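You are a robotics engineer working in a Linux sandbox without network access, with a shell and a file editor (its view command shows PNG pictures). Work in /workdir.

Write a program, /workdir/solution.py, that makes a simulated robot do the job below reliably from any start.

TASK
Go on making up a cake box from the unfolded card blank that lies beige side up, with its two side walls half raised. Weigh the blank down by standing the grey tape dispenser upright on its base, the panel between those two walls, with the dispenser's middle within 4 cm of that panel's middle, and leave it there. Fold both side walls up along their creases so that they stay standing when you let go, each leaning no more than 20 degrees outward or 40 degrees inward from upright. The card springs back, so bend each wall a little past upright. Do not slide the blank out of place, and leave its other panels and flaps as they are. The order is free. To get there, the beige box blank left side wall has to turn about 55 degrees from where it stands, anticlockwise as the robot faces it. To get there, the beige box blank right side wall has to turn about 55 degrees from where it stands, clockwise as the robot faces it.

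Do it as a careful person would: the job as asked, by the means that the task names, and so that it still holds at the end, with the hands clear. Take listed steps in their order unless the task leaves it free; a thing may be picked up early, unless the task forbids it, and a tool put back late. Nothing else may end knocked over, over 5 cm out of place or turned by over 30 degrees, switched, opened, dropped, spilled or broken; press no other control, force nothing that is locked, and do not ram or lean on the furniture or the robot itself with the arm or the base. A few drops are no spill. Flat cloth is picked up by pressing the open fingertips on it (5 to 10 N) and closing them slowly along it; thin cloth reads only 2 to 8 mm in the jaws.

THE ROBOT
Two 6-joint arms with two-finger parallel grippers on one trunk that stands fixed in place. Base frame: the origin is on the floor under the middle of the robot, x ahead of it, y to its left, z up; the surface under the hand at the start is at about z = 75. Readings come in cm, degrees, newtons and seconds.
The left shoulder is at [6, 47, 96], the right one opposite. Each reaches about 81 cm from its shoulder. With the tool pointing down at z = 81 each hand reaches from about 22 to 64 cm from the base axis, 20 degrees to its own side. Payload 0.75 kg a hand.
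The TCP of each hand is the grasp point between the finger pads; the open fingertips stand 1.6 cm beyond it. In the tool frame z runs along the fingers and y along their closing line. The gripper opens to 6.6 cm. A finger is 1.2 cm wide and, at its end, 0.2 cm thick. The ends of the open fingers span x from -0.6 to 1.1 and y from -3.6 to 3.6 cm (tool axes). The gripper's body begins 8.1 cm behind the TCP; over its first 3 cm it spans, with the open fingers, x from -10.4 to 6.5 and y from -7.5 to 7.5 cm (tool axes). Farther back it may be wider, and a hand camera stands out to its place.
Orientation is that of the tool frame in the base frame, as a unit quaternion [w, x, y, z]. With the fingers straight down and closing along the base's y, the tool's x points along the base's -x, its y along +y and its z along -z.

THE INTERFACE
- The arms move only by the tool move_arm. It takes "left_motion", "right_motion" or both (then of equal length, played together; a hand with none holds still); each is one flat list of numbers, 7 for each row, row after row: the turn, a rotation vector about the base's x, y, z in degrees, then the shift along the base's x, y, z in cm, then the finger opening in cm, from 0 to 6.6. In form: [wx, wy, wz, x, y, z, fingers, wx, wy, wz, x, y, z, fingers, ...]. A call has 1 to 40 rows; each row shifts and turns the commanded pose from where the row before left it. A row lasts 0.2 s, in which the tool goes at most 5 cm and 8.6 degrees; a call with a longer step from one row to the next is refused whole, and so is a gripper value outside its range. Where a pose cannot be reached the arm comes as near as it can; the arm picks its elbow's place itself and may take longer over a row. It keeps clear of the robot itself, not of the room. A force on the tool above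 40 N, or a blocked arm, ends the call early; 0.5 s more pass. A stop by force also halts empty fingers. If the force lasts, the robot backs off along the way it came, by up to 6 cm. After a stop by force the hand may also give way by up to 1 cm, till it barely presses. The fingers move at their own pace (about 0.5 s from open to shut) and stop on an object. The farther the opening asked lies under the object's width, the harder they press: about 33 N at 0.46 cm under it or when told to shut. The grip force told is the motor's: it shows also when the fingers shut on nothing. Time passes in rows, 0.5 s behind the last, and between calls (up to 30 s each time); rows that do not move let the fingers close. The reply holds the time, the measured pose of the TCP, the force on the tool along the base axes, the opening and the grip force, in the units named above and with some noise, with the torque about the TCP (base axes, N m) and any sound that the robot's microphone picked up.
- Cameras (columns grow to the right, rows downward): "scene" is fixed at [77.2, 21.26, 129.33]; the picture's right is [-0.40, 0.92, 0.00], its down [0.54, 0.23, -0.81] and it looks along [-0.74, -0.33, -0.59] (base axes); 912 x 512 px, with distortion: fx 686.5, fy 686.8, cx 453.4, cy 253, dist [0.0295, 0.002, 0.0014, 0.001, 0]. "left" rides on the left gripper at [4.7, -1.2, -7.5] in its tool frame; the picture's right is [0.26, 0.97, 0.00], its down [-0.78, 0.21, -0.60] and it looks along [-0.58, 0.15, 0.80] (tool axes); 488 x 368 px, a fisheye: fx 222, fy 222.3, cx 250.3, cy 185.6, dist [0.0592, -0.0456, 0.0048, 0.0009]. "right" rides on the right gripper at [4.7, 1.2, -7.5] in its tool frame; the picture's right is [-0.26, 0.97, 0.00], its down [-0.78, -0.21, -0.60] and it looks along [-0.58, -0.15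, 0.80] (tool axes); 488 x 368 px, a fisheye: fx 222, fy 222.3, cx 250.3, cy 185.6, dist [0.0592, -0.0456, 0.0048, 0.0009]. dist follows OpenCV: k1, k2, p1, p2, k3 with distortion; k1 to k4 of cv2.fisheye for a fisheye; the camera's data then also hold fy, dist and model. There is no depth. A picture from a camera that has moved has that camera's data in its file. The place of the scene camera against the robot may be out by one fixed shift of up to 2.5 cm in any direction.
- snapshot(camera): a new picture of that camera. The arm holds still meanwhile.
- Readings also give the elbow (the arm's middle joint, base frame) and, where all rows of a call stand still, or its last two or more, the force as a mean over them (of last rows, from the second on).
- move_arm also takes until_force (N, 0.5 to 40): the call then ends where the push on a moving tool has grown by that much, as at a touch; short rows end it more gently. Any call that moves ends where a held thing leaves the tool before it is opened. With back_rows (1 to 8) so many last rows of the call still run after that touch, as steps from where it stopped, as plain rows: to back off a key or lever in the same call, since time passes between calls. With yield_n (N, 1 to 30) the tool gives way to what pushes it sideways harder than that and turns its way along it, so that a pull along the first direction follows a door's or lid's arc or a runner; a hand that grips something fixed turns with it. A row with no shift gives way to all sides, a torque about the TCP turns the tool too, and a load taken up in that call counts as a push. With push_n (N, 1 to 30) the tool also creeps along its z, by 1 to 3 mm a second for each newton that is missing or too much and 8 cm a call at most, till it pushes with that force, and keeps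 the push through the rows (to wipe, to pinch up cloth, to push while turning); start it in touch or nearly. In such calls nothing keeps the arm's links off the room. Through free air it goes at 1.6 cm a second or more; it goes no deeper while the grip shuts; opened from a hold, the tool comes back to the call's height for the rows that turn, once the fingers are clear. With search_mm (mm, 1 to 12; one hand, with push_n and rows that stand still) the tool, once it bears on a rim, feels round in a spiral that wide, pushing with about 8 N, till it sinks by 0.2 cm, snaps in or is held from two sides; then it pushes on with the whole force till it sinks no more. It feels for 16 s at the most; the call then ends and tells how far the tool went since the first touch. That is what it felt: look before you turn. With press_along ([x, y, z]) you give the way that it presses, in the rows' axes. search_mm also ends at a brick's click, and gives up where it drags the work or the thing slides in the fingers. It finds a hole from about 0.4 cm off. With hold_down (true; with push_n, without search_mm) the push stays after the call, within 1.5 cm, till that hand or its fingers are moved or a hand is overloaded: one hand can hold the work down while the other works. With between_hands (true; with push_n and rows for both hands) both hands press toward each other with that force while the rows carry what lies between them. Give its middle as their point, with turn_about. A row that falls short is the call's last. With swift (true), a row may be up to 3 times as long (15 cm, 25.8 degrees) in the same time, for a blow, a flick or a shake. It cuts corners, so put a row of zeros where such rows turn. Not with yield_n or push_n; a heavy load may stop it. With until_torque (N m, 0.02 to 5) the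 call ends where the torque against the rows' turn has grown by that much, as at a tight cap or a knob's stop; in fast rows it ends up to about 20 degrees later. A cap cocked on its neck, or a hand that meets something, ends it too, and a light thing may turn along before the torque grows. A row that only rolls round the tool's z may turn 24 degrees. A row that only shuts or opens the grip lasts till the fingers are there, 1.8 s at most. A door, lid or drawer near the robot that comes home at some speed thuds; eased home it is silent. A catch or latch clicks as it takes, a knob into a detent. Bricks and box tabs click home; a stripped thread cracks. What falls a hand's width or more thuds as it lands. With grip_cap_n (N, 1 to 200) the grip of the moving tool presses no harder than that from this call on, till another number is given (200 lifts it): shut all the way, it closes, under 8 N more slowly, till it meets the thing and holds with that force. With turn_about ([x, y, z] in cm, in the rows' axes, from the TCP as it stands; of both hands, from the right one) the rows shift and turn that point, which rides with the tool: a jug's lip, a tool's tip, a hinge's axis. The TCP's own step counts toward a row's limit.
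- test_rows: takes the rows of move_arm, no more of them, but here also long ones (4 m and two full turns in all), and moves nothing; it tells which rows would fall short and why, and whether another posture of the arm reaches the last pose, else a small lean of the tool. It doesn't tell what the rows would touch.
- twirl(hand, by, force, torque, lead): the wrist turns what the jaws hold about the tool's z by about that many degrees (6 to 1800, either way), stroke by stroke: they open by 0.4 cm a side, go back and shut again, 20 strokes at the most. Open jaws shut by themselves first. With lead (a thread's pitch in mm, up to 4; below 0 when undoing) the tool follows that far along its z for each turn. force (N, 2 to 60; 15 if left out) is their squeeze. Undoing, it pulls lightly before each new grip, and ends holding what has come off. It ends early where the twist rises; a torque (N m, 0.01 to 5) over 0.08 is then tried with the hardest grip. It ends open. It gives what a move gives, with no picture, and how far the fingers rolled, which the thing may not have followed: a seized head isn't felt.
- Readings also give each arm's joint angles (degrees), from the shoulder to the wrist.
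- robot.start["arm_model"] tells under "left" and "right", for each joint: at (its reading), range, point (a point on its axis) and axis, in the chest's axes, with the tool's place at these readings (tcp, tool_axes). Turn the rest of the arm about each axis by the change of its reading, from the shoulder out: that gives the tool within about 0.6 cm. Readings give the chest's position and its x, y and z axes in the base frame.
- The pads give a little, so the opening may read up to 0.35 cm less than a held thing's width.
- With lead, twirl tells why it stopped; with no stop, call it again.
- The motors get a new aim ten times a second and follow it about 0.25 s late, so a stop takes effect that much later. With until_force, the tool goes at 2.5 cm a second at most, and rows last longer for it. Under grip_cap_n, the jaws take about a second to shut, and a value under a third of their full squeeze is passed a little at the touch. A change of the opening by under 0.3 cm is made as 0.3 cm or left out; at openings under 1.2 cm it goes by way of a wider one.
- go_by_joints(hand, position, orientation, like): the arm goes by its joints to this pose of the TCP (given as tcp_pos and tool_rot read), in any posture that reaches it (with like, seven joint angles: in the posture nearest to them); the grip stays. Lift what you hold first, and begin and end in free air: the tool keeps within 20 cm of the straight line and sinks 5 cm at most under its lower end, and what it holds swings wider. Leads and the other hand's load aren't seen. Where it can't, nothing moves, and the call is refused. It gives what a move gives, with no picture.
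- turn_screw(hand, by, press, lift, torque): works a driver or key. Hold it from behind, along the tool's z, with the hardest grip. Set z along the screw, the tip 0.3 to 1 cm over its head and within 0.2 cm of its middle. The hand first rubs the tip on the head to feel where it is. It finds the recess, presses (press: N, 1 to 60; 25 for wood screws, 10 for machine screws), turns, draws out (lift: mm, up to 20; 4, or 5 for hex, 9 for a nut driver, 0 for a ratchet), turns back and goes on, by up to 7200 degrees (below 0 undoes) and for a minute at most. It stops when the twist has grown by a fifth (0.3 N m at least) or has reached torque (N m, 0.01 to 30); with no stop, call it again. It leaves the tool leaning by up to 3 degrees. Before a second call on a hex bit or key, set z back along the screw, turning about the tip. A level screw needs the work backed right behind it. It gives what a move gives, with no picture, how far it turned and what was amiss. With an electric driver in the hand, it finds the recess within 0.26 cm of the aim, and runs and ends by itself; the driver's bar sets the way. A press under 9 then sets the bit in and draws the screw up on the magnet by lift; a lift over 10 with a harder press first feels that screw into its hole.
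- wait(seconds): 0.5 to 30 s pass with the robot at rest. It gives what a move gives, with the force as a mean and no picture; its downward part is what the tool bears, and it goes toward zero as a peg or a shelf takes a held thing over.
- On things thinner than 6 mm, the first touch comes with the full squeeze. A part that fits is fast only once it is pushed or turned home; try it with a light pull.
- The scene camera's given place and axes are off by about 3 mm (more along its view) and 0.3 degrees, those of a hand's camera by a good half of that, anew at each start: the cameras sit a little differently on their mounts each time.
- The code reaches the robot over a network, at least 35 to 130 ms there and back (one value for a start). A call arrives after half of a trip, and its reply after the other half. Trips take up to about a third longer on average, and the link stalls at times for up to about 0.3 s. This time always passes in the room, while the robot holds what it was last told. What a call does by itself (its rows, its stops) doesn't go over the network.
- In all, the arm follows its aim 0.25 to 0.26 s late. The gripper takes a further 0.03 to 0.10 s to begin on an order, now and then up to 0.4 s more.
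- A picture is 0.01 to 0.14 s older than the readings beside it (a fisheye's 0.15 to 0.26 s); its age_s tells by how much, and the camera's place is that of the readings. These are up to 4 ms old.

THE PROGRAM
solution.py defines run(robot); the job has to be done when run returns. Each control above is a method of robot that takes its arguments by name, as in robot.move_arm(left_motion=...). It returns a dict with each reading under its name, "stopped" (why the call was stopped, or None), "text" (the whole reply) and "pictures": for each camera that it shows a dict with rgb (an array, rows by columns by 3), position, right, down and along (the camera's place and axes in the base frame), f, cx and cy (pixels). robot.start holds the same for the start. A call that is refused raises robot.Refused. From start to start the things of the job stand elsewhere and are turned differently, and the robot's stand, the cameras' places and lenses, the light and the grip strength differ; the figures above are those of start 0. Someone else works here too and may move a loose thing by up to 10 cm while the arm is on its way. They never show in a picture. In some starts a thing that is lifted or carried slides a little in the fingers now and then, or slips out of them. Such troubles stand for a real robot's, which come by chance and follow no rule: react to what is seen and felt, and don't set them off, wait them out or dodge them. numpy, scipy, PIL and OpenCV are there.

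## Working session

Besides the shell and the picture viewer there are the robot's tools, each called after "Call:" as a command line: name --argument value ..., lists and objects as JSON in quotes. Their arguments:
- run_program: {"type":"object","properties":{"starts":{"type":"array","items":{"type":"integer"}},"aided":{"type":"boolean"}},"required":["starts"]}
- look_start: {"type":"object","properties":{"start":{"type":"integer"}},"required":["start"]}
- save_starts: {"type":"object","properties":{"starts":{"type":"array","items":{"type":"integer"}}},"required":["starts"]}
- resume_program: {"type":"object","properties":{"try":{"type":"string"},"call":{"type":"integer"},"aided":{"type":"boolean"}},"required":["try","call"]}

Start 0 reads:
clock: 0.0
left_tcp_pos: [35.95, 21.37, 94.99]
left_tool_rot: [-0.004, 0.001, 1.0, 0.003]
left_contact_force: [0.0, 0.0, 0.8]
left_torque: [0.04, 0.02, 0.03]
left_gripper_width: 6.6
left_finger_force: 0.1
left_joint angles: [40.5, 10.2, 0.0, 98.3, 0.0, 72.0, 40.4]
left_elbow: [14.5, 39.8, 124.51]
right_tcp_pos: [33.73, -10.75, 100.54]
right_tool_rot: [-0.003, -0.001, 1.0, -0.005]
right_contact_force: [0.7, -0.4, 0.3]
right_torque: [0.01, 0.0, 0.0]
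right_gripper_width: 6.6
right_finger_force: 0.0
right_joint angles: [52.6, 20.2, 0.0, 72.8, 0.0, 87.7, 52.5]
right_elbow: [15.71, -34.31, 122.1]
chest position: [-0.01, 0.02, 95.99]
chest axes: [[1.0, 0.0, 0.0], [0.0, 1.0, 0.0], [0.0, 0.0, 1.0]]
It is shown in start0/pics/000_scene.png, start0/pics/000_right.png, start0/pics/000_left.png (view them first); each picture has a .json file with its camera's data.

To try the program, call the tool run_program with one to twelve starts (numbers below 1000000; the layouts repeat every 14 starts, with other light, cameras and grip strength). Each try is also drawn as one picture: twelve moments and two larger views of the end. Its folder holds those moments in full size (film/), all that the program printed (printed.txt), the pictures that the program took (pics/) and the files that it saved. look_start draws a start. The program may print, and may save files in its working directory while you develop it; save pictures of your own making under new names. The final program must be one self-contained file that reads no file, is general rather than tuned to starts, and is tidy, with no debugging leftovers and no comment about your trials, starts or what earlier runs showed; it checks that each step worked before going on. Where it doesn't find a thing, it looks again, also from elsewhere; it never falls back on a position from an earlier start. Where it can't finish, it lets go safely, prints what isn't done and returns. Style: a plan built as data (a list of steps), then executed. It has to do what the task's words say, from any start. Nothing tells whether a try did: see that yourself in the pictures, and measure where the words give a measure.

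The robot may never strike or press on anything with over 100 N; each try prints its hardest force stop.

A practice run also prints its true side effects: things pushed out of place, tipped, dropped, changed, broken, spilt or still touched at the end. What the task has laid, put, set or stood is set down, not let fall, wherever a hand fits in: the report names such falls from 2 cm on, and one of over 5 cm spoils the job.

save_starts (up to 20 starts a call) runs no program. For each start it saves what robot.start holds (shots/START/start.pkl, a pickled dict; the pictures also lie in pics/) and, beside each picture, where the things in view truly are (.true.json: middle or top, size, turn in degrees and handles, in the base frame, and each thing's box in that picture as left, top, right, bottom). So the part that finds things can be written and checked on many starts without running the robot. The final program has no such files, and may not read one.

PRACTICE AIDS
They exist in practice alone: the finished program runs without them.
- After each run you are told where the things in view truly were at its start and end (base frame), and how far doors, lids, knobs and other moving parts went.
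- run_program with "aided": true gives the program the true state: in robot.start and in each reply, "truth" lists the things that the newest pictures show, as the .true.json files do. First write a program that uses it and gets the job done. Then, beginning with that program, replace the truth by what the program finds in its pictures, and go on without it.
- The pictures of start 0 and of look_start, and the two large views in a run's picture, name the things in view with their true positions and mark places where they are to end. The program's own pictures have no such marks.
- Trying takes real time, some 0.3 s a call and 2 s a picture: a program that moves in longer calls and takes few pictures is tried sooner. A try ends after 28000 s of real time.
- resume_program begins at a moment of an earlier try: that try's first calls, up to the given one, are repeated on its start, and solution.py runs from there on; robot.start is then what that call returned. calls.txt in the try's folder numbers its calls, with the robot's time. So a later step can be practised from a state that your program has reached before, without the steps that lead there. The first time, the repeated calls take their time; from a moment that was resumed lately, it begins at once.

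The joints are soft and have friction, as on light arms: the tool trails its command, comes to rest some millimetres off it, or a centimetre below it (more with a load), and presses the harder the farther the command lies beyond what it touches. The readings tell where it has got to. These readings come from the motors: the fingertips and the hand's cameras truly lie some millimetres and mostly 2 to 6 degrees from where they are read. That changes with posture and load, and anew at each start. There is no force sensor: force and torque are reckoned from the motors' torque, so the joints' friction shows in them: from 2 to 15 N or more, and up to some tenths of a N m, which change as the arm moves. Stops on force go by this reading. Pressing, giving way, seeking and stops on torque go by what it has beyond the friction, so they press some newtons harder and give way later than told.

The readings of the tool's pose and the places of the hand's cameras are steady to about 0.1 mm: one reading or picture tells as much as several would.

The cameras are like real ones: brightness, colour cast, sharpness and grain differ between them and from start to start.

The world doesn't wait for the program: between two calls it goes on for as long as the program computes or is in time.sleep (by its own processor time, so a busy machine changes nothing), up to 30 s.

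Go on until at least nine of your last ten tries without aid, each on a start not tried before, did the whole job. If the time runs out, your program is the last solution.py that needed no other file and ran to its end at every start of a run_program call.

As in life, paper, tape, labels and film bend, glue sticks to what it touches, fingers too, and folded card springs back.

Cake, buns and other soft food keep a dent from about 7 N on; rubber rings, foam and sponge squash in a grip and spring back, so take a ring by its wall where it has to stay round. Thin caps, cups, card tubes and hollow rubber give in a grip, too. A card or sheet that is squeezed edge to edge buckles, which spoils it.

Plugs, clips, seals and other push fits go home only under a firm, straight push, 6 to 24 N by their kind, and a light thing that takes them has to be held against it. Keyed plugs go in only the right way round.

```bash
cd /workdir; ls -laR . | head -50; cat start0/pics/*.json
```

```text
.:
total 16
drwxr-xr-x  4 agent agent 4096 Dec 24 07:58 .
drwxr-xr-x 22 root  root  4096 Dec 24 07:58 ..
drwxr-xr-x  2 agent agent 4096 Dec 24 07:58 pics
drwxr-xr-x  3 agent agent 4096 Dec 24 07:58 start0

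./pics:
total 8
drwxr-xr-x 2 agent agent 4096 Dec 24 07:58 .
drwxr-xr-x 4 agent agent 4096 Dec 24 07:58 ..

./start0:
total 12
drwxr-xr-x 3 agent agent 4096 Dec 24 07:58 .
drwxr-xr-x 4 agent agent 4096 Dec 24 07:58 ..
drwxr-xr-x 2 agent agent 4096 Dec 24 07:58 pics

./start0/pics:
total 1012
drwxr-xr-x 2 agent agent   4096 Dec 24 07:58 .
drwxr-xr-x 3 agent agent   4096 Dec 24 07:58 ..
-rw-r--r-- 1 agent agent    270 Jan  1  1970 000_left.json
-rw-r--r-- 1 agent agent 238901 Jan  1  1970 000_left.png
-rw-r--r-- 1 agent agent    274 Jan  1  1970 000_right.json
-rw-r--r-- 1 agent agent 234572 Jan  1  1970 000_right.png
-rw-r--r-- 1 agent agent    267 Jan  1  1970 000_scene.json
-rw-r--r-- 1 agent agent 533291 Jan  1  1970 000_scene.png
{"position": [31.3, 20.1, 102.54], "right": [-0.2541, 0.9672, 0.0078], "down": [0.7801, 0.2002, 0.5928], "along": [0.5718, 0.1567, -0.8053], "f": 222.0, "cx": 250.3, "cy": 185.6, "fy": 222.3, "dist": [0.0592, -0.0456, 0.0048, 0.0009], "model": "fisheye", "age_s": 0.218}{"position": [29.08, -9.42, 108.18], "right": [0.2559, 0.9667, -0.0111], "down": [0.7802, -0.1997, 0.5928], "along": [0.5708, -0.1604, -0.8053], "f": 222.0, "cx": 250.3, "cy": 185.6, "fy": 222.3, "dist": [0.0592, -0.0456, 0.0048, 0.0009], "model": "fisheye", "age_s": 0.197}{"position": [77.2, 21.26, 129.33], "right": [-0.4007, 0.9162, 0.0], "down": [0.5361, 0.2344, -0.811], "along": [-0.743, -0.325, -0.5851], "f": 686.5, "cx": 453.4, "cy": 253.0, "fy": 686.8, "dist": [0.0295, 0.002, 0.0014, 0.001, 0], "model": "radial", "age_s": 0.058}
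```

View /workdir/start0/pics/000_scene.png

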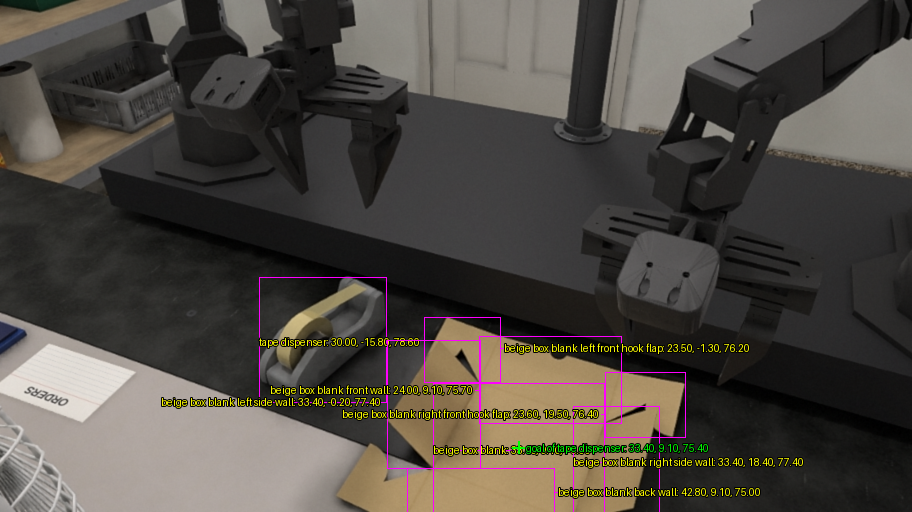

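View /workdir/start0/pics/000_right.png

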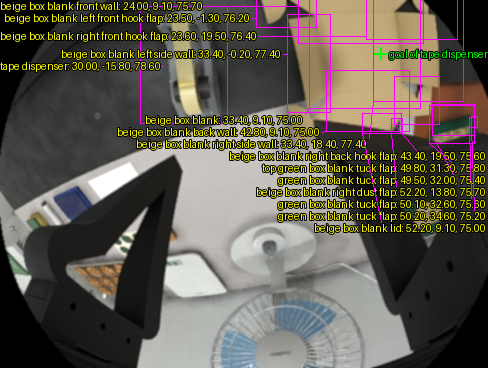

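View /workdir/start0/pics/000_left.png

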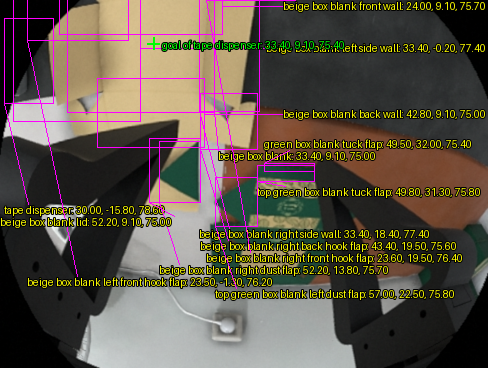

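Call:
save_starts --starts '[0,1,2,3,4,5,6,7,8,9,10,11,12,13,14,15,16,17,18,19]'

```text
shots/0: start.pkl, pics/000_scene.true.json, pics/000_right.true.json, pics/000_left.true.json
shots/1: start.pkl, pics/000_scene.true.json, pics/000_right.true.json, pics/000_left.true.json
shots/2: start.pkl, pics/000_scene.true.json, pics/000_right.true.json, pics/000_left.true.json
shots/3: start.pkl, pics/000_scene.true.json, pics/000_right.true.json, pics/000_left.true.json
shots/4: start.pkl, pics/000_scene.true.json, pics/000_right.true.json, pics/000_left.true.json
shots/5: start.pkl, pics/000_scene.true.json, pics/000_right.true.json, pics/000_left.true.json
shots/6: start.pkl, pics/000_scene.true.json, pics/000_right.true.json, pics/000_left.true.json
shots/7: start.pkl, pics/000_scene.true.json, pics/000_right.true.json, pics/000_left.true.json
shots/8: start.pkl, pics/000_scene.true.json, pics/000_right.true.json, pics/000_left.true.json
shots/9: start.pkl, pics/000_scene.true.json, pics/000_right.true.json, pics/000_left.true.json
shots/10: start.pkl, pics/000_scene.true.json, pics/000_right.true.json, pics/000_left.true.json
shots/11: start.pkl, pics/000_scene.true.json, pics/000_right.true.json, pics/000_left.true.json
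shots/12: start.pkl, pics/000_scene.true.json, pics/000_right.true.json, pics/000_left.true.json
shots/13: start.pkl, pics/000_scene.true.json, pics/000_right.true.json, pics/000_left.true.json
shots/14: start.pkl, pics/000_scene.true.json, pics/000_right.true.json, pics/000_left.true.json
shots/15: start.pkl, pics/000_scene.true.json, pics/000_right.true.json, pics/000_left.true.json
shots/16: start.pkl, pics/000_scene.true.json, pics/000_right.true.json, pics/000_left.true.json
shots/17: start.pkl, pics/000_scene.true.json, pics/000_right.true.json, pics/000_left.true.json
shots/18: start.pkl, pics/000_scene.true.json, pics/000_right.true.json, pics/000_left.true.json
shots/19: start.pkl, pics/000_scene.true.json, pics/000_right.true.json, pics/000_left.true.json
```

```bash
cd /workdir; ls -R shots | head -40; cat shots/0/pics/*scene.true.json; nproc; free -g; python3 -c "import cv2,scipy,numpy;print(cv2.__version__,scipy.__version__,numpy.__version__)"; pip list 2>/dev/null
```

```text
shots:
0
1
10
11
12
13
14
15
16
17
18
19
2
3
4
5
6
7
8
9

shots/0:
pics
start.pkl

shots/0/pics:
000_left.json
000_left.png
000_left.true.json
000_right.json
000_right.png
000_right.true.json
000_scene.json
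000_scene.png
000_scene.true.json

shots/1:
pics
start.pkl
{"time_s": 0.0, "things": [{"name": "tape dispenser", "centre": [30.0, -15.8, 78.6], "size": [15.0, 5.8, 7.2], "yaw": -12.0, "tilt": 0, "foot_top_z": [75.0, 82.2], "box": [259, 277, 386, 402]}, {"name": "beige box blank", "centre": [33.4, 9.1, 75.0], "size": [13.8, 12.2, 0.1], "yaw": 90.0, "tilt": 0, "foot_top_z": [75.0, 75.1], "box": [433, 383, 604, 515]}, {"name": "beige box blank left side wall", "centre": [33.4, -0.2, 77.4], "moves": "turns", "axis": [-1.0, 0.0, 0.0], "pivot": [33.4, 2.2, 75.1], "now": 44.9, "shut_open": [90.0, 0.0], "box": [387, 340, 480, 468]}, {"name": "beige box blank right side wall", "centre": [33.4, 18.4, 77.4], "moves": "turns", "axis": [1.0, 0.0, 0.0], "pivot": [33.4, 16.0, 75.1], "now": 44.9, "shut_open": [90.0, 0.0], "box": [573, 406, 659, 515]}, {"name": "beige box blank right back hook flap", "centre": [43.4, 19.5, 75.6], "moves": "turns", "axis": [1.0, 0.0, 0.0], "pivot": [42.9, 16.1, 75.1], "now": 8.6, "shut_open": [90.0, 0.0]}, {"name": "beige box blank right front hook flap", "centre": [23.6, 19.5, 76.4], "moves": "turns", "axis": [0.98, 0.0, -0.2], "pivot": [24.0, 16.1, 75.8], "now": 10.5, "shut_open": [90.0, 0.0], "box": [605, 372, 685, 437]}, {"name": "beige box blank back wall", "centre": [42.8, 9.1, 75.0], "moves": "turns", "axis": [0.0, -1.0, 0.0], "pivot": [39.5, 9.1, 75.1], "now": -0.0, "shut_open": [90.0, 0.0], "box": [407, 468, 554, 515]}, {"name": "beige box blank front wall", "centre": [24.0, 9.1, 75.7], "moves": "turns", "axis": [0.0, 1.0, 0.0], "pivot": [27.3, 9.1, 75.1], "now": 11.5, "shut_open": [90.0, 0.0], "box": [479, 336, 621, 423]}, {"name": "top green box blank tuck flap", "centre": [49.8, 31.3, 75.8], "moves": "turns", "axis": [0.02, -1.0, 0.0], "pivot":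 [50.8, 31.3, 75.7], "now": -0.1, "shut_open": [90.0, 0.0]}, {"name": "green box blank tuck flap", "centre": [49.5, 32.0, 75.4], "moves": "turns", "axis": [0.02, -1.0, 0.0], "pivot": [50.5, 32.0, 75.4], "now": 0.0, "shut_open": [90.0, 0.0]}, {"name": "beige box blank right dust flap", "centre": [52.2, 13.8, 75.7], "moves": "turns", "axis": [1.0, 0.0, 0.0], "pivot": [52.2, 15.9, 75.1], "now": 163.6, "shut_open": [90.0, 0.0]}, {"name": "green box blank tuck flap", "centre": [50.1, 32.6, 75.6], "moves": "turns", "axis": [-0.01, -1.0, 0.0], "pivot": [51.1, 32.6, 75.6], "now": -0.0, "shut_open": [90.0, 0.0]}, {"name": "beige box blank left front hook flap", "centre": [23.5, -1.3, 76.2], "moves": "turns", "axis": [-0.98, 0.0, 0.2], "pivot": [24.0, 2.1, 75.8], "now": 6.5, "shut_open": [90.0, 0.0], "box": [424, 317, 500, 382]}, {"name": "green box blank tuck flap", "centre": [50.2, 34.6, 75.2], "moves": "turns", "axis": [-0.05, -1.0, 0.0], "pivot": [51.2, 34.5, 75.2], "now": 0.0, "shut_open": [90.0, 0.0]}, {"name": "beige box blank lid", "centre": [52.2, 9.1, 75.0], "moves": "turns", "axis": [0.0, -1.0, 0.0], "pivot": [46.2, 9.1, 75.1], "now": -0.0, "shut_open": [90.0, 0.0]}, {"name": "top green box blank left dust flap", "centre": [57.0, 22.5, 75.8], "moves": "turns", "axis": [1.0, 0.02, 0.0], "pivot": [57.0, 24.7, 75.7], "now": 0.0, "shut_open": [90.0, 0.0]}]}2
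               total        used        free      shared  buff/cache   available
Mem:               3           0           3           0           0           3
Swap:              0           0           0
4.12.0 1.16.1 2.3.5
```

```bash
cd /workdir; cat > sum.py <<'E'
import json,glob,pickle,sys
import numpy as np
def truth(s):
    d={}
    for f in glob.glob(f'shots/{s}/pics/*.true.json'):
        for t in json.load(open(f))['things']:
            d.setdefault(t['name'],t)
    return d
if __name__=='__main__':
  for s in range(20):
    d=truth(s)
    st=pickle.load(open(f'shots/{s}/start.pkl','rb'))
    print('==',s,st['pictures']['scene']['position'],st['pictures']['scene']['along'],st['pictures']['scene']['f'],st['left_tcp_pos'],st['right_tcp_pos'],st['chest position'])
    for n,t in d.items():
        if 'moves' not in t: print('   ',n,t.get('centre'),t.get('size'),t.get('yaw'),t.get('tilt'),t.get('foot_top_z'))
        elif n.startswith('beige') and 'side' in n: print('   ',n,t['centre'],t['pivot'],t['axis'],t['now'])
E
python3 sum.py; python3 -c "
import pickle
st=pickle.load(open('shots/0/start.pkl','rb'))
for k,v in st.items():
    if k!='pictures': print(k,repr(v))
for c,p in st['pictures'].items(): print(c,{k:v for k,v in p.items() if k!='rgb'})
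"
```

```text
== 0 [ 77.2   21.26 129.33] [-0.743  -0.325  -0.5851] 686.5 [35.95, 21.37, 94.99] [33.73, -10.75, 100.54] [-0.01, 0.02, 95.99]
    tape dispenser [30.0, -15.8, 78.6] [15.0, 5.8, 7.2] -12.0 0 [75.0, 82.2]
    beige box blank [33.4, 9.1, 75.0] [13.8, 12.2, 0.1] 90.0 0 [75.0, 75.1]
    beige box blank left side wall [33.4, -0.2, 77.4] [33.4, 2.2, 75.1] [-1.0, 0.0, 0.0] 44.9
    beige box blank right side wall [33.4, 18.4, 77.4] [33.4, 16.0, 75.1] [1.0, 0.0, 0.0] 44.9
== 1 [ 78.49   7.58 152.98] [-0.6042  0.0447 -0.7956] 686.5 [37.34, 41.08, 100.98] [28.96, -1.36, 103.49] [-0.01, -0.0, 96.01]
    tape dispenser [35.1, -17.0, 78.6] [15.0, 5.8, 7.2] -175.0 0 [75.0, 82.2]
    beige box blank [38.1, 18.1, 75.0] [13.8, 12.2, 0.1] 90.0 0 [75.0, 75.1]
    beige box blank left side wall [38.1, 8.8, 77.4] [38.1, 11.2, 75.1] [-1.0, 0.0, 0.0] 44.9
    beige box blank right side wall [38.1, 27.4, 77.4] [38.1, 25.0, 75.1] [1.0, 0.0, 0.0] 44.9
== 2 [ 70.01 -24.95 141.57] [-0.5674  0.3075 -0.7638] 616.5 [37.3, 18.76, 92.88] [28.44, -5.41, 92.92] [-0.01, 0.0, 96.01]
    tape dispenser [36.4, -17.2, 78.6] [15.0, 5.8, 7.2] -156.0 0 [75.0, 82.2]
    beige box blank [38.9, 9.3, 75.0] [13.8, 12.2, 0.1] 90.0 0 [75.0, 75.1]
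    beige box blank left side wall [38.9, 0.0, 77.4] [38.9, 2.4, 75.1] [-1.0, 0.0, 0.0] 44.9
    beige box blank right side wall [38.9, 18.6, 77.4] [38.9, 16.2, 75.1] [1.0, 0.0, 0.0] 44.9
== 3 [ 39.5  -55.52 131.  ] [-0.2317  0.7521 -0.617 ] 607.6 [37.35, 27.54, 98.72] [28.33, -5.77, 93.24] [0.01, 0.01, 96.01]
    tape dispenser [36.5, -13.6, 78.6] [15.0, 5.8, 7.2] -50.0 0 [75.0, 82.2]
    beige box blank [38.1, 12.2, 75.0] [13.8, 12.2, 0.1] 90.0 0 [75.0, 75.1]
    beige box blank left side wall [38.1, 2.9, 77.4] [38.1, 5.3, 75.1] [-1.0, 0.0, 0.0] 44.9
    beige box blank right side wall [38.1, 21.5, 77.4] [38.1, 19.1, 75.1] [1.0, 0.0, 0.0] 44.9
== 4 [ 81.36   5.82 142.38] [-0.632  -0.1616 -0.7579] 673.9 [38.07, 17.15, 98.3] [31.82, -15.52, 103.45] [0.0, -0.01, 96.0]
    tape dispenser [43.6, -19.1, 78.6] [15.0, 5.8, 7.2] -55.0 0 [75.0, 82.2]
    beige box blank [46.8, 5.1, 75.0] [13.8, 12.2, 0.1] 90.0 0 [75.0, 75.1]
    beige box blank left side wall [46.8, -4.2, 77.4] [46.8, -1.8, 75.1] [-1.0, 0.0, 0.0] 44.9
    beige box blank right side wall [46.8, 14.4, 77.4] [46.8, 12.0, 75.1] [1.0, 0.0, 0.0] 44.9
== 5 [ 86.98  -3.92 142.33] [-0.6873 -0.0818 -0.7218] 686.5 [38.05, 17.2, 93.82] [32.02, -15.1, 102.99] [0.01, 0.02, 96.01]
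    tape dispenser [41.4, -32.1, 78.6] [15.0, 5.8, 7.2] 163.0 0 [75.0, 82.2]
    beige box blank [45.4, 3.2, 75.0] [13.8, 12.2, 0.1] 90.0 0 [75.0, 75.1]
    beige box blank left side wall [45.4, -6.1, 77.4] [45.4, -3.7, 75.1] [-1.0, 0.0, 0.0] 44.9
    beige box blank right side wall [45.4, 12.5, 77.4] [45.4, 10.1, 75.1] [1.0, 0.0, 0.0] 44.9
== 6 [ 75.18 -50.16 125.85] [-0.5787  0.6092 -0.5422] 649.1 [37.18, 28.21, 100.46] [40.72, -9.18, 94.11] [0.02, 0.0, 96.01]
    tape dispenser [42.4, -19.6, 78.6] [15.0, 5.8, 7.2] -76.0 0 [75.0, 82.2]
    beige box blank [43.9, 16.6, 75.0] [13.8, 12.2, 0.1] 90.0 0 [75.0, 75.1]
    beige box blank left side wall [43.9, 7.3, 77.4] [43.9, 9.7, 75.1] [-1.0, 0.0, 0.0] 44.9
    beige box blank right side wall [43.9, 25.9, 77.4] [43.9, 23.5, 75.1] [1.0, 0.0, 0.0] 44.9
    order card [55.0, -30.0, 75.0] [12.7, 7.6, 0.1] -88.0 0 [75.0, 75.1]
== 7 [ -2.8  24.2 144.8] [ 0.4516 -0.485  -0.7489] 665.1 [32.07, 15.02, 101.24] [42.61, -22.29, 92.68] [0.01, -0.02, 96.01]
    tape dispenser [37.4, -28.2, 78.6] [15.0, 5.8, 7.2] -96.0 0 [75.0, 82.2]
    beige box blank [40.4, 3.7, 75.0] [13.8, 12.2, 0.1] 90.0 0 [75.0, 75.1]
    beige box blank left side wall [40.4, -5.6, 77.4] [40.4, -3.2, 75.1] [-1.0, 0.0, 0.0] 44.9
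    beige box blank right side wall [40.4, 13.0, 77.4] [40.4, 10.6, 75.1] [1.0, 0.0, 0.0] 44.9
    order card [50.0, -35.0, 75.0] [12.7, 7.6, 0.1] -88.0 0 [75.0, 75.1]
    rubber stamp [65.0, -32.0, 78.9] [6.2, 3.2, 7.8] -90.0 0 [75.0, 82.8]
    round sticker [64.6, -39.7, 75.1] [3.2, 3.0, 0.1] -90.0 0 [75.1, 75.1]
    ink pad [49.9, -50.5, 75.7] [11.0, 7.2, 1.4] -90.0 0 [75.0, 76.4]
== 8 [ 81.42 -32.54 137.05] [-0.6111  0.3745 -0.6973] 641.1 [38.65, 15.93, 94.27] [32.75, -13.47, 103.55] [-0.0, -0.0, 96.0]
    tape dispenser [42.4, -21.9, 78.6] [15.0, 5.8, 7.2] 51.0 0 [75.0, 82.2]
    beige box blank [47.3, 4.1, 75.0] [13.8, 12.2, 0.1] 90.0 0 [75.0, 75.1]
    beige box blank left side wall [47.3, -5.2, 77.4] [47.3, -2.8, 75.1] [-1.0, 0.0, 0.0] 44.9
    beige box blank right side wall [47.3, 13.4, 77.4] [47.3, 11.0, 75.1] [1.0, 0.0, 0.0] 44.9
== 9 [-14.98  31.98 135.94] [ 0.6572 -0.4038 -0.6365] 686.5 [36.72, 27.43, 100.49] [29.01, -0.47, 103.38] [0.02, -0.01, 95.98]
    tape dispenser [40.2, -9.2, 78.6] [15.0, 5.8, 7.2] 120.0 0 [75.0, 82.2]
    beige box blank [41.7, 16.5, 75.0] [13.8, 12.2, 0.1] 90.0 0 [75.0, 75.1]
    beige box blank left side wall [41.7, 7.2, 77.4] [41.7, 9.6, 75.1] [-1.0, 0.0, 0.0] 44.9
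    beige box blank right side wall [41.7, 25.8, 77.4] [41.7, 23.4, 75.1] [1.0, 0.0, 0.0] 44.9
== 10 [ -7.16  34.44 131.  ] [ 0.5394 -0.6178 -0.5722] 686.5 [39.73, 13.0, 94.54] [38.62, -16.02, 97.93] [-0.01, 0.0, 96.0]
    tape dispenser [36.2, -23.3, 78.6] [15.0, 5.8, 7.2] -91.0 0 [75.0, 82.2]
    beige box blank [40.5, 1.4, 75.0] [13.8, 12.2, 0.1] 90.0 0 [75.0, 75.1]
    beige box blank left side wall [40.5, -7.9, 77.4] [40.5, -5.5, 75.1] [-1.0, 0.0, 0.0] 44.9
    beige box blank right side wall [40.5, 10.7, 77.4] [40.5, 8.3, 75.1] [1.0, 0.0, 0.0] 44.9
== 11 [ 66.14 -45.1  135.6 ] [-0.4737  0.5611 -0.6788] 615.1 [42.24, 34.6, 99.01] [34.61, -7.21, 97.69] [0.0, 0.01, 96.0]
    tape dispenser [38.4, -17.0, 78.6] [15.0, 5.8, 7.2] 136.0 0 [75.0, 82.2]
    beige box blank [40.6, 12.9, 75.0] [13.8, 12.2, 0.1] 90.0 0 [75.0, 75.1]
    beige box blank left side wall [40.6, 3.6, 77.4] [40.6, 6.0, 75.1] [-1.0, 0.0, 0.0] 44.9
    beige box blank right side wall [40.6, 22.2, 77.4] [40.6, 19.8, 75.1] [1.0, 0.0, 0.0] 44.9
== 12 [ -0.42  29.81 146.72] [ 0.4557 -0.4878 -0.7446] 686.5 [42.76, 20.62, 96.46] [39.05, -14.71, 93.24] [0.0, -0.01, 96.0]
    tape dispenser [38.3, -25.1, 78.6] [15.0, 5.8, 7.2] 63.0 0 [75.0, 82.2]
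    beige box blank [41.5, 6.5, 75.0] [13.8, 12.2, 0.1] 90.0 0 [75.0, 75.1]
    beige box blank left side wall [41.5, -2.8, 77.4] [41.5, -0.4, 75.1] [-1.0, 0.0, 0.0] 44.9
    beige box blank right side wall [41.5, 15.8, 77.4] [41.5, 13.4, 75.1] [1.0, 0.0, 0.0] 44.9
== 13 [ 75.43 -26.45 143.97] [-0.5533  0.341  -0.76  ] 643.3 [40.46, 29.54, 102.01] [40.17, -11.41, 94.35] [-0.01, 0.0, 96.0]
    tape dispenser [38.2, -19.5, 78.6] [15.0, 5.8, 7.2] 121.0 0 [75.0, 82.2]
    beige box blank [42.7, 9.1, 75.0] [13.8, 12.2, 0.1] 90.0 0 [75.0, 75.1]
    beige box blank left side wall [42.7, -0.2, 77.4] [42.7, 2.2, 75.1] [-1.0, 0.0, 0.0] 44.9
    beige box blank right side wall [42.7, 18.4, 77.4] [42.7, 16.0, 75.1] [1.0, 0.0, 0.0] 44.9
    order card [50.0, -35.0, 75.0] [12.7, 7.6, 0.1] -88.0 0 [75.0, 75.1]
== 14 [-18.4   37.7  143.79] [ 0.599  -0.4499 -0.6624] 686.5 [46.55, 31.68, 94.55] [34.79, -6.19, 97.39] [0.01, -0.02, 96.0]
    tape dispenser [30.0, -15.8, 78.6] [15.0, 5.8, 7.2] -12.0 0 [75.0, 82.2]
    beige box blank [33.4, 9.1, 75.0] [13.8, 12.2, 0.1] 90.0 0 [75.0, 75.1]
    beige box blank left side wall [33.4, -0.2, 77.4] [33.4, 2.2, 75.1] [-1.0, 0.0, 0.0] 44.9
    beige box blank right side wall [33.4, 18.4, 77.4] [33.4, 16.0, 75.1] [1.0, 0.0, 0.0] 44.9
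== 15 [ 71.78 -30.96 141.73] [-0.5754  0.3888 -0.7196] 663.8 [36.33, 28.55, 98.14] [28.74, -3.14, 93.14] [0.01, -0.01, 95.99]
    tape dispenser [35.1, -17.0, 78.6] [15.0, 5.8, 7.2] -175.0 0 [75.0, 82.2]
    beige box blank [38.1, 18.1, 75.0] [13.8, 12.2, 0.1] 90.0 0 [75.0, 75.1]
    beige box blank left side wall [38.1, 8.8, 77.4] [38.1, 11.2, 75.1] [-1.0, 0.0, 0.0] 44.9
    beige box blank right side wall [38.1, 27.4, 77.4] [38.1, 25.0, 75.1] [1.0, 0.0, 0.0] 44.9
== 16 [ 78.37  18.82 140.53] [-0.6558 -0.2929 -0.6958] 686.5 [35.7, 26.37, 101.54] [39.4, -13.93, 95.38] [-0.01, 0.01, 96.01]
    tape dispenser [36.4, -17.2, 78.6] [15.0, 5.8, 7.2] -156.0 0 [75.0, 82.2]
    beige box blank [38.9, 9.3, 75.0] [13.8, 12.2, 0.1] 90.0 0 [75.0, 75.1]
    beige box blank left side wall [38.9, 0.0, 77.4] [38.9, 2.4, 75.1] [-1.0, 0.0, 0.0] 44.9
    beige box blank right side wall [38.9, 18.6, 77.4] [38.9, 16.2, 75.1] [1.0, 0.0, 0.0] 44.9
    order card [50.0, -35.0, 75.0] [12.7, 7.6, 0.1] -88.0 0 [75.0, 75.1]
== 17 [ 77.51  18.93 146.96] [-0.6338 -0.147  -0.7594] 686.5 [41.19, 36.25, 93.15] [28.29, -6.03, 94.69] [0.02, -0.0, 96.0]
    tape dispenser [36.5, -13.6, 78.6] [15.0, 5.8, 7.2] -50.0 0 [75.0, 82.2]
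    beige box blank [38.1, 12.2, 75.0] [13.8, 12.2, 0.1] 90.0 0 [75.0, 75.1]
    beige box blank left side wall [38.1, 2.9, 77.4] [38.1, 5.3, 75.1] [-1.0, 0.0, 0.0] 44.9
    beige box blank right side wall [38.1, 21.5, 77.4] [38.1, 19.1, 75.1] [1.0, 0.0, 0.0] 44.9
== 18 [ 73.15 -45.33 134.54] [-0.5105  0.5356 -0.6727] 617.4 [38.49, 23.16, 100.76] [41.1, -18.3, 95.19] [-0.01, 0.01, 96.01]
    tape dispenser [43.6, -19.1, 78.6] [15.0, 5.8, 7.2] -55.0 0 [75.0, 82.2]
    beige box blank [46.8, 5.1, 75.0] [13.8, 12.2, 0.1] 90.0 0 [75.0, 75.1]
    beige box blank left side wall [46.8, -4.2, 77.4] [46.8, -1.8, 75.1] [-1.0, 0.0, 0.0] 44.9
    beige box blank right side wall [46.8, 14.4, 77.4] [46.8, 12.0, 75.1] [1.0, 0.0, 0.0] 44.9
    order card [55.0, -35.0, 75.0] [12.7, 7.6, 0.1] -88.0 0 [75.0, 75.1]
    rubber stamp [70.0, -32.0, 78.9] [6.2, 3.2, 7.8] -90.0 0 [75.0, 82.8]
== 19 [ 86.28 -40.28 132.83] [-0.6722  0.3943 -0.6267] 650.4 [33.23, 12.13, 98.44] [36.66, -20.08, 96.32] [0.01, 0.02, 95.99]
    tape dispenser [41.4, -32.1, 78.6] [15.0, 5.8, 7.2] 163.0 0 [75.0, 82.2]
    beige box blank [45.4, 3.2, 75.0] [13.8, 12.2, 0.1] 90.0 0 [75.0, 75.1]
    beige box blank left side wall [45.4, -6.1, 77.4] [45.4, -3.7, 75.1] [-1.0, 0.0, 0.0] 44.9
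    beige box blank right side wall [45.4, 12.5, 77.4] [45.4, 10.1, 75.1] [1.0, 0.0, 0.0] 44.9
    order card [55.0, -40.0, 75.0] [12.7, 7.6, 0.1] -88.0 0 [75.0, 75.1]
stopped None
text 'clock: 0.0\nleft_tcp_pos: [35.95, 21.37, 94.99]\nleft_tool_rot: [-0.004, 0.001, 1.0, 0.003]\nleft_contact_force: [0.0, 0.0, 0.8]\nleft_torque: [0.04, 0.02, 0.03]\nleft_gripper_width: 6.6\nleft_finger_force: 0.1\nleft_joint angles: [40.5, 10.2, 0.0, 98.3, 0.0, 72.0, 40.4]\nleft_elbow: [14.5, 39.8, 124.51]\nright_tcp_pos: [33.73, -10.75, 100.54]\nright_tool_rot: [-0.003, -0.001, 1.0, -0.005]\nright_contact_force: [0.7, -0.4, 0.3]\nright_torque: [0.01, 0.0, 0.0]\nright_gripper_width: 6.6\nright_finger_force: 0.0\nright_joint angles: [52.6, 20.2, 0.0, 72.8, 0.0, 87.7, 52.5]\nright_elbow: [15.71, -34.31, 122.1]\nchest position: [-0.01, 0.02, 95.99]\nchest axes: [[1.0, 0.0, 0.0], [0.0, 1.0, 0.0], [0.0, 0.0, 1.0]]'
clock 0.0
left_tcp_pos [35.95, 21.37, 94.99]
left_tool_rot [-0.004, 0.001, 1.0, 0.003]
left_contact_force [0.0, 0.0, 0.8]
left_torque [0.04, 0.02, 0.03]
left_gripper_width 6.6
left_finger_force 0.1
left_joint angles [40.5, 10.2, 0.0, 98.3, 0.0, 72.0, 40.4]
left_elbow [14.5, 39.8, 124.51]
right_tcp_pos [33.73, -10.75, 100.54]
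right_tool_rot [-0.003, -0.001, 1.0, -0.005]
right_contact_force [0.7, -0.4, 0.3]
right_torque [0.01, 0.0, 0.0]
right_gripper_width 6.6
right_finger_force 0.0
right_joint angles [52.6, 20.2, 0.0, 72.8, 0.0, 87.7, 52.5]
right_elbow [15.71, -34.31, 122.1]
chest position [-0.01, 0.02, 95.99]
chest axes [[1.0, 0.0, 0.0], [0.0, 1.0, 0.0], [0.0, 0.0, 1.0]]
arm_model {'left': {'at': [40.52, 10.15, 0.0, 98.34, 0.04, 72.05, 40.38], 'range': [[-175.0, 175.0], [-104.0, 70.0], [0.0, 0.0], [2.0, 178.0], [-175.0, 175.0], [-105.0, 126.0], [-175.0, 175.0]], 'point': [[6.0, 47.0, -4.8], [6.0, 47.0, 0.0], [6.0, 47.0, 0.0], [14.48, 39.76, 28.48], [28.9, 27.43, 22.14], [36.11, 21.27, 18.97], [36.03, 21.33, 8.49]], 'axis': [[0.0, 0.0, -1.0], [0.6497, 0.7602, 0.0], [0.0, 0.0, 0.0], [0.6497, 0.7602, 0.0], [-0.721, 0.6161, 0.3171], [0.6495, 0.7604, -0.0006], [0.0075, -0.0056, 1.0]], 'slides': [False, False, False, False, False, False, False], 'tcp': [35.96, 21.38, -1.01], 'tool_axes': [[-1.0, 0.0013, 0.0067], [0.0014, 1.0, 0.0056], [-0.0067, 0.0056, -1.0]]}, 'right': {'at': [52.58, 20.19, 0.0, 72.83, 0.04, 87.73, 52.48], 'range': [[-175.0, 175.0], [-104.0, 70.0], [0.0, 0.0], [2.0, 178.0], [-175.0, 175.0], [-105.0, 126.0], [-175.0, 175.0]], 'point': [[6.0, -47.0, -4.81], [6.0, -47.0, 0.0], [6.0, -47.0, 0.0], [15.69, -34.34, 26.1], [27.82, -18.47, 25.05], [33.89, -10.54, 24.52], [33.8, -10.65, 14.04]], 'axis': [[0.0, 0.0, 1.0], [-0.7942, 0.6076, 0.0], [0.0, 0.0, 0.0], [-0.7942, 0.6076, 0.0], [0.6068, 0.7931, -0.0528], [-0.7942, 0.6076, 0.0007], [-0.0086, -0.0101, -0.9999]], 'slides': [False, False, False, False, False, False, False], 'tcp': [33.73, -10.74, 4.55], 'tool_axes': [[-1.0, -0.0009, 0.0078], [-0.001, 0.9999, -0.0101], [-0.0078, -0.0101, -0.9999]]}}
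scene {'position': array([ 77.2 ,  21.26, 129.33]), 'right': array([-0.4007,  0.9162,  0.    ]), 'down': array([ 0.5361,  0.2344, -0.811 ]), 'along': array([-0.743 , -0.325 , -0.5851]), 'f': 686.5, 'cx': 453.4, 'cy': 253.0, 'fy': 686.8, 'dist': array([0.0295, 0.002 , 0.0014, 0.001 , 0.    ]), 'model': 'radial', 'age_s': 0.058}
right {'position': array([ 29.08,  -9.42, 108.18]), 'right': array([ 0.2559,  0.9667, -0.0111]), 'down': array([ 0.7802, -0.1997,  0.5928]), 'along': array([ 0.5708, -0.1604, -0.8053]), 'f': 222.0, 'cx': 250.3, 'cy': 185.6, 'fy': 222.3, 'dist': array([ 0.0592, -0.0456,  0.0048,  0.0009]), 'model': 'fisheye', 'age_s': 0.197}
left {'position': array([ 31.3 ,  20.1 , 102.54]), 'right': array([-0.2541,  0.9672,  0.0078]), 'down': array([0.7801, 0.2002, 0.5928]), 'along': array([ 0.5718,  0.1567, -0.8053]), 'f': 222.0, 'cx': 250.3, 'cy': 185.6, 'fy': 222.3, 'dist': array([ 0.0592, -0.0456,  0.0048,  0.0009]), 'model': 'fisheye', 'age_s': 0.218}
```

```bash
cd /workdir; mkdir -p v; python3 -c "
import cv2,numpy as np
for k,ss in enumerate([range(0,6),range(6,12),range(12,18)]):
    im=[cv2.imread(f'shots/{s}/pics/000_scene.png') for s in ss]
    print([i.shape for i in im])
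    for i,s in zip(im,ss): cv2.putText(i,str(s),(10,30),0,1,(0,0,255),2)
    cv2.imwrite(f'v/sc{k}.png',np.vstack([np.hstack(im[i:i+2]) for i in (0,2,4)]))
"
```

```text
[(512, 912, 3), (512, 912, 3), (512, 912, 3), (512, 912, 3), (512, 912, 3), (512, 912, 3)]
[(512, 912, 3), (512, 912, 3), (512, 912, 3), (512, 912, 3), (512, 912, 3), (512, 912, 3)]
[(512, 912, 3), (512, 912, 3), (512, 912, 3), (512, 912, 3), (512, 912, 3), (512, 912, 3)]
```

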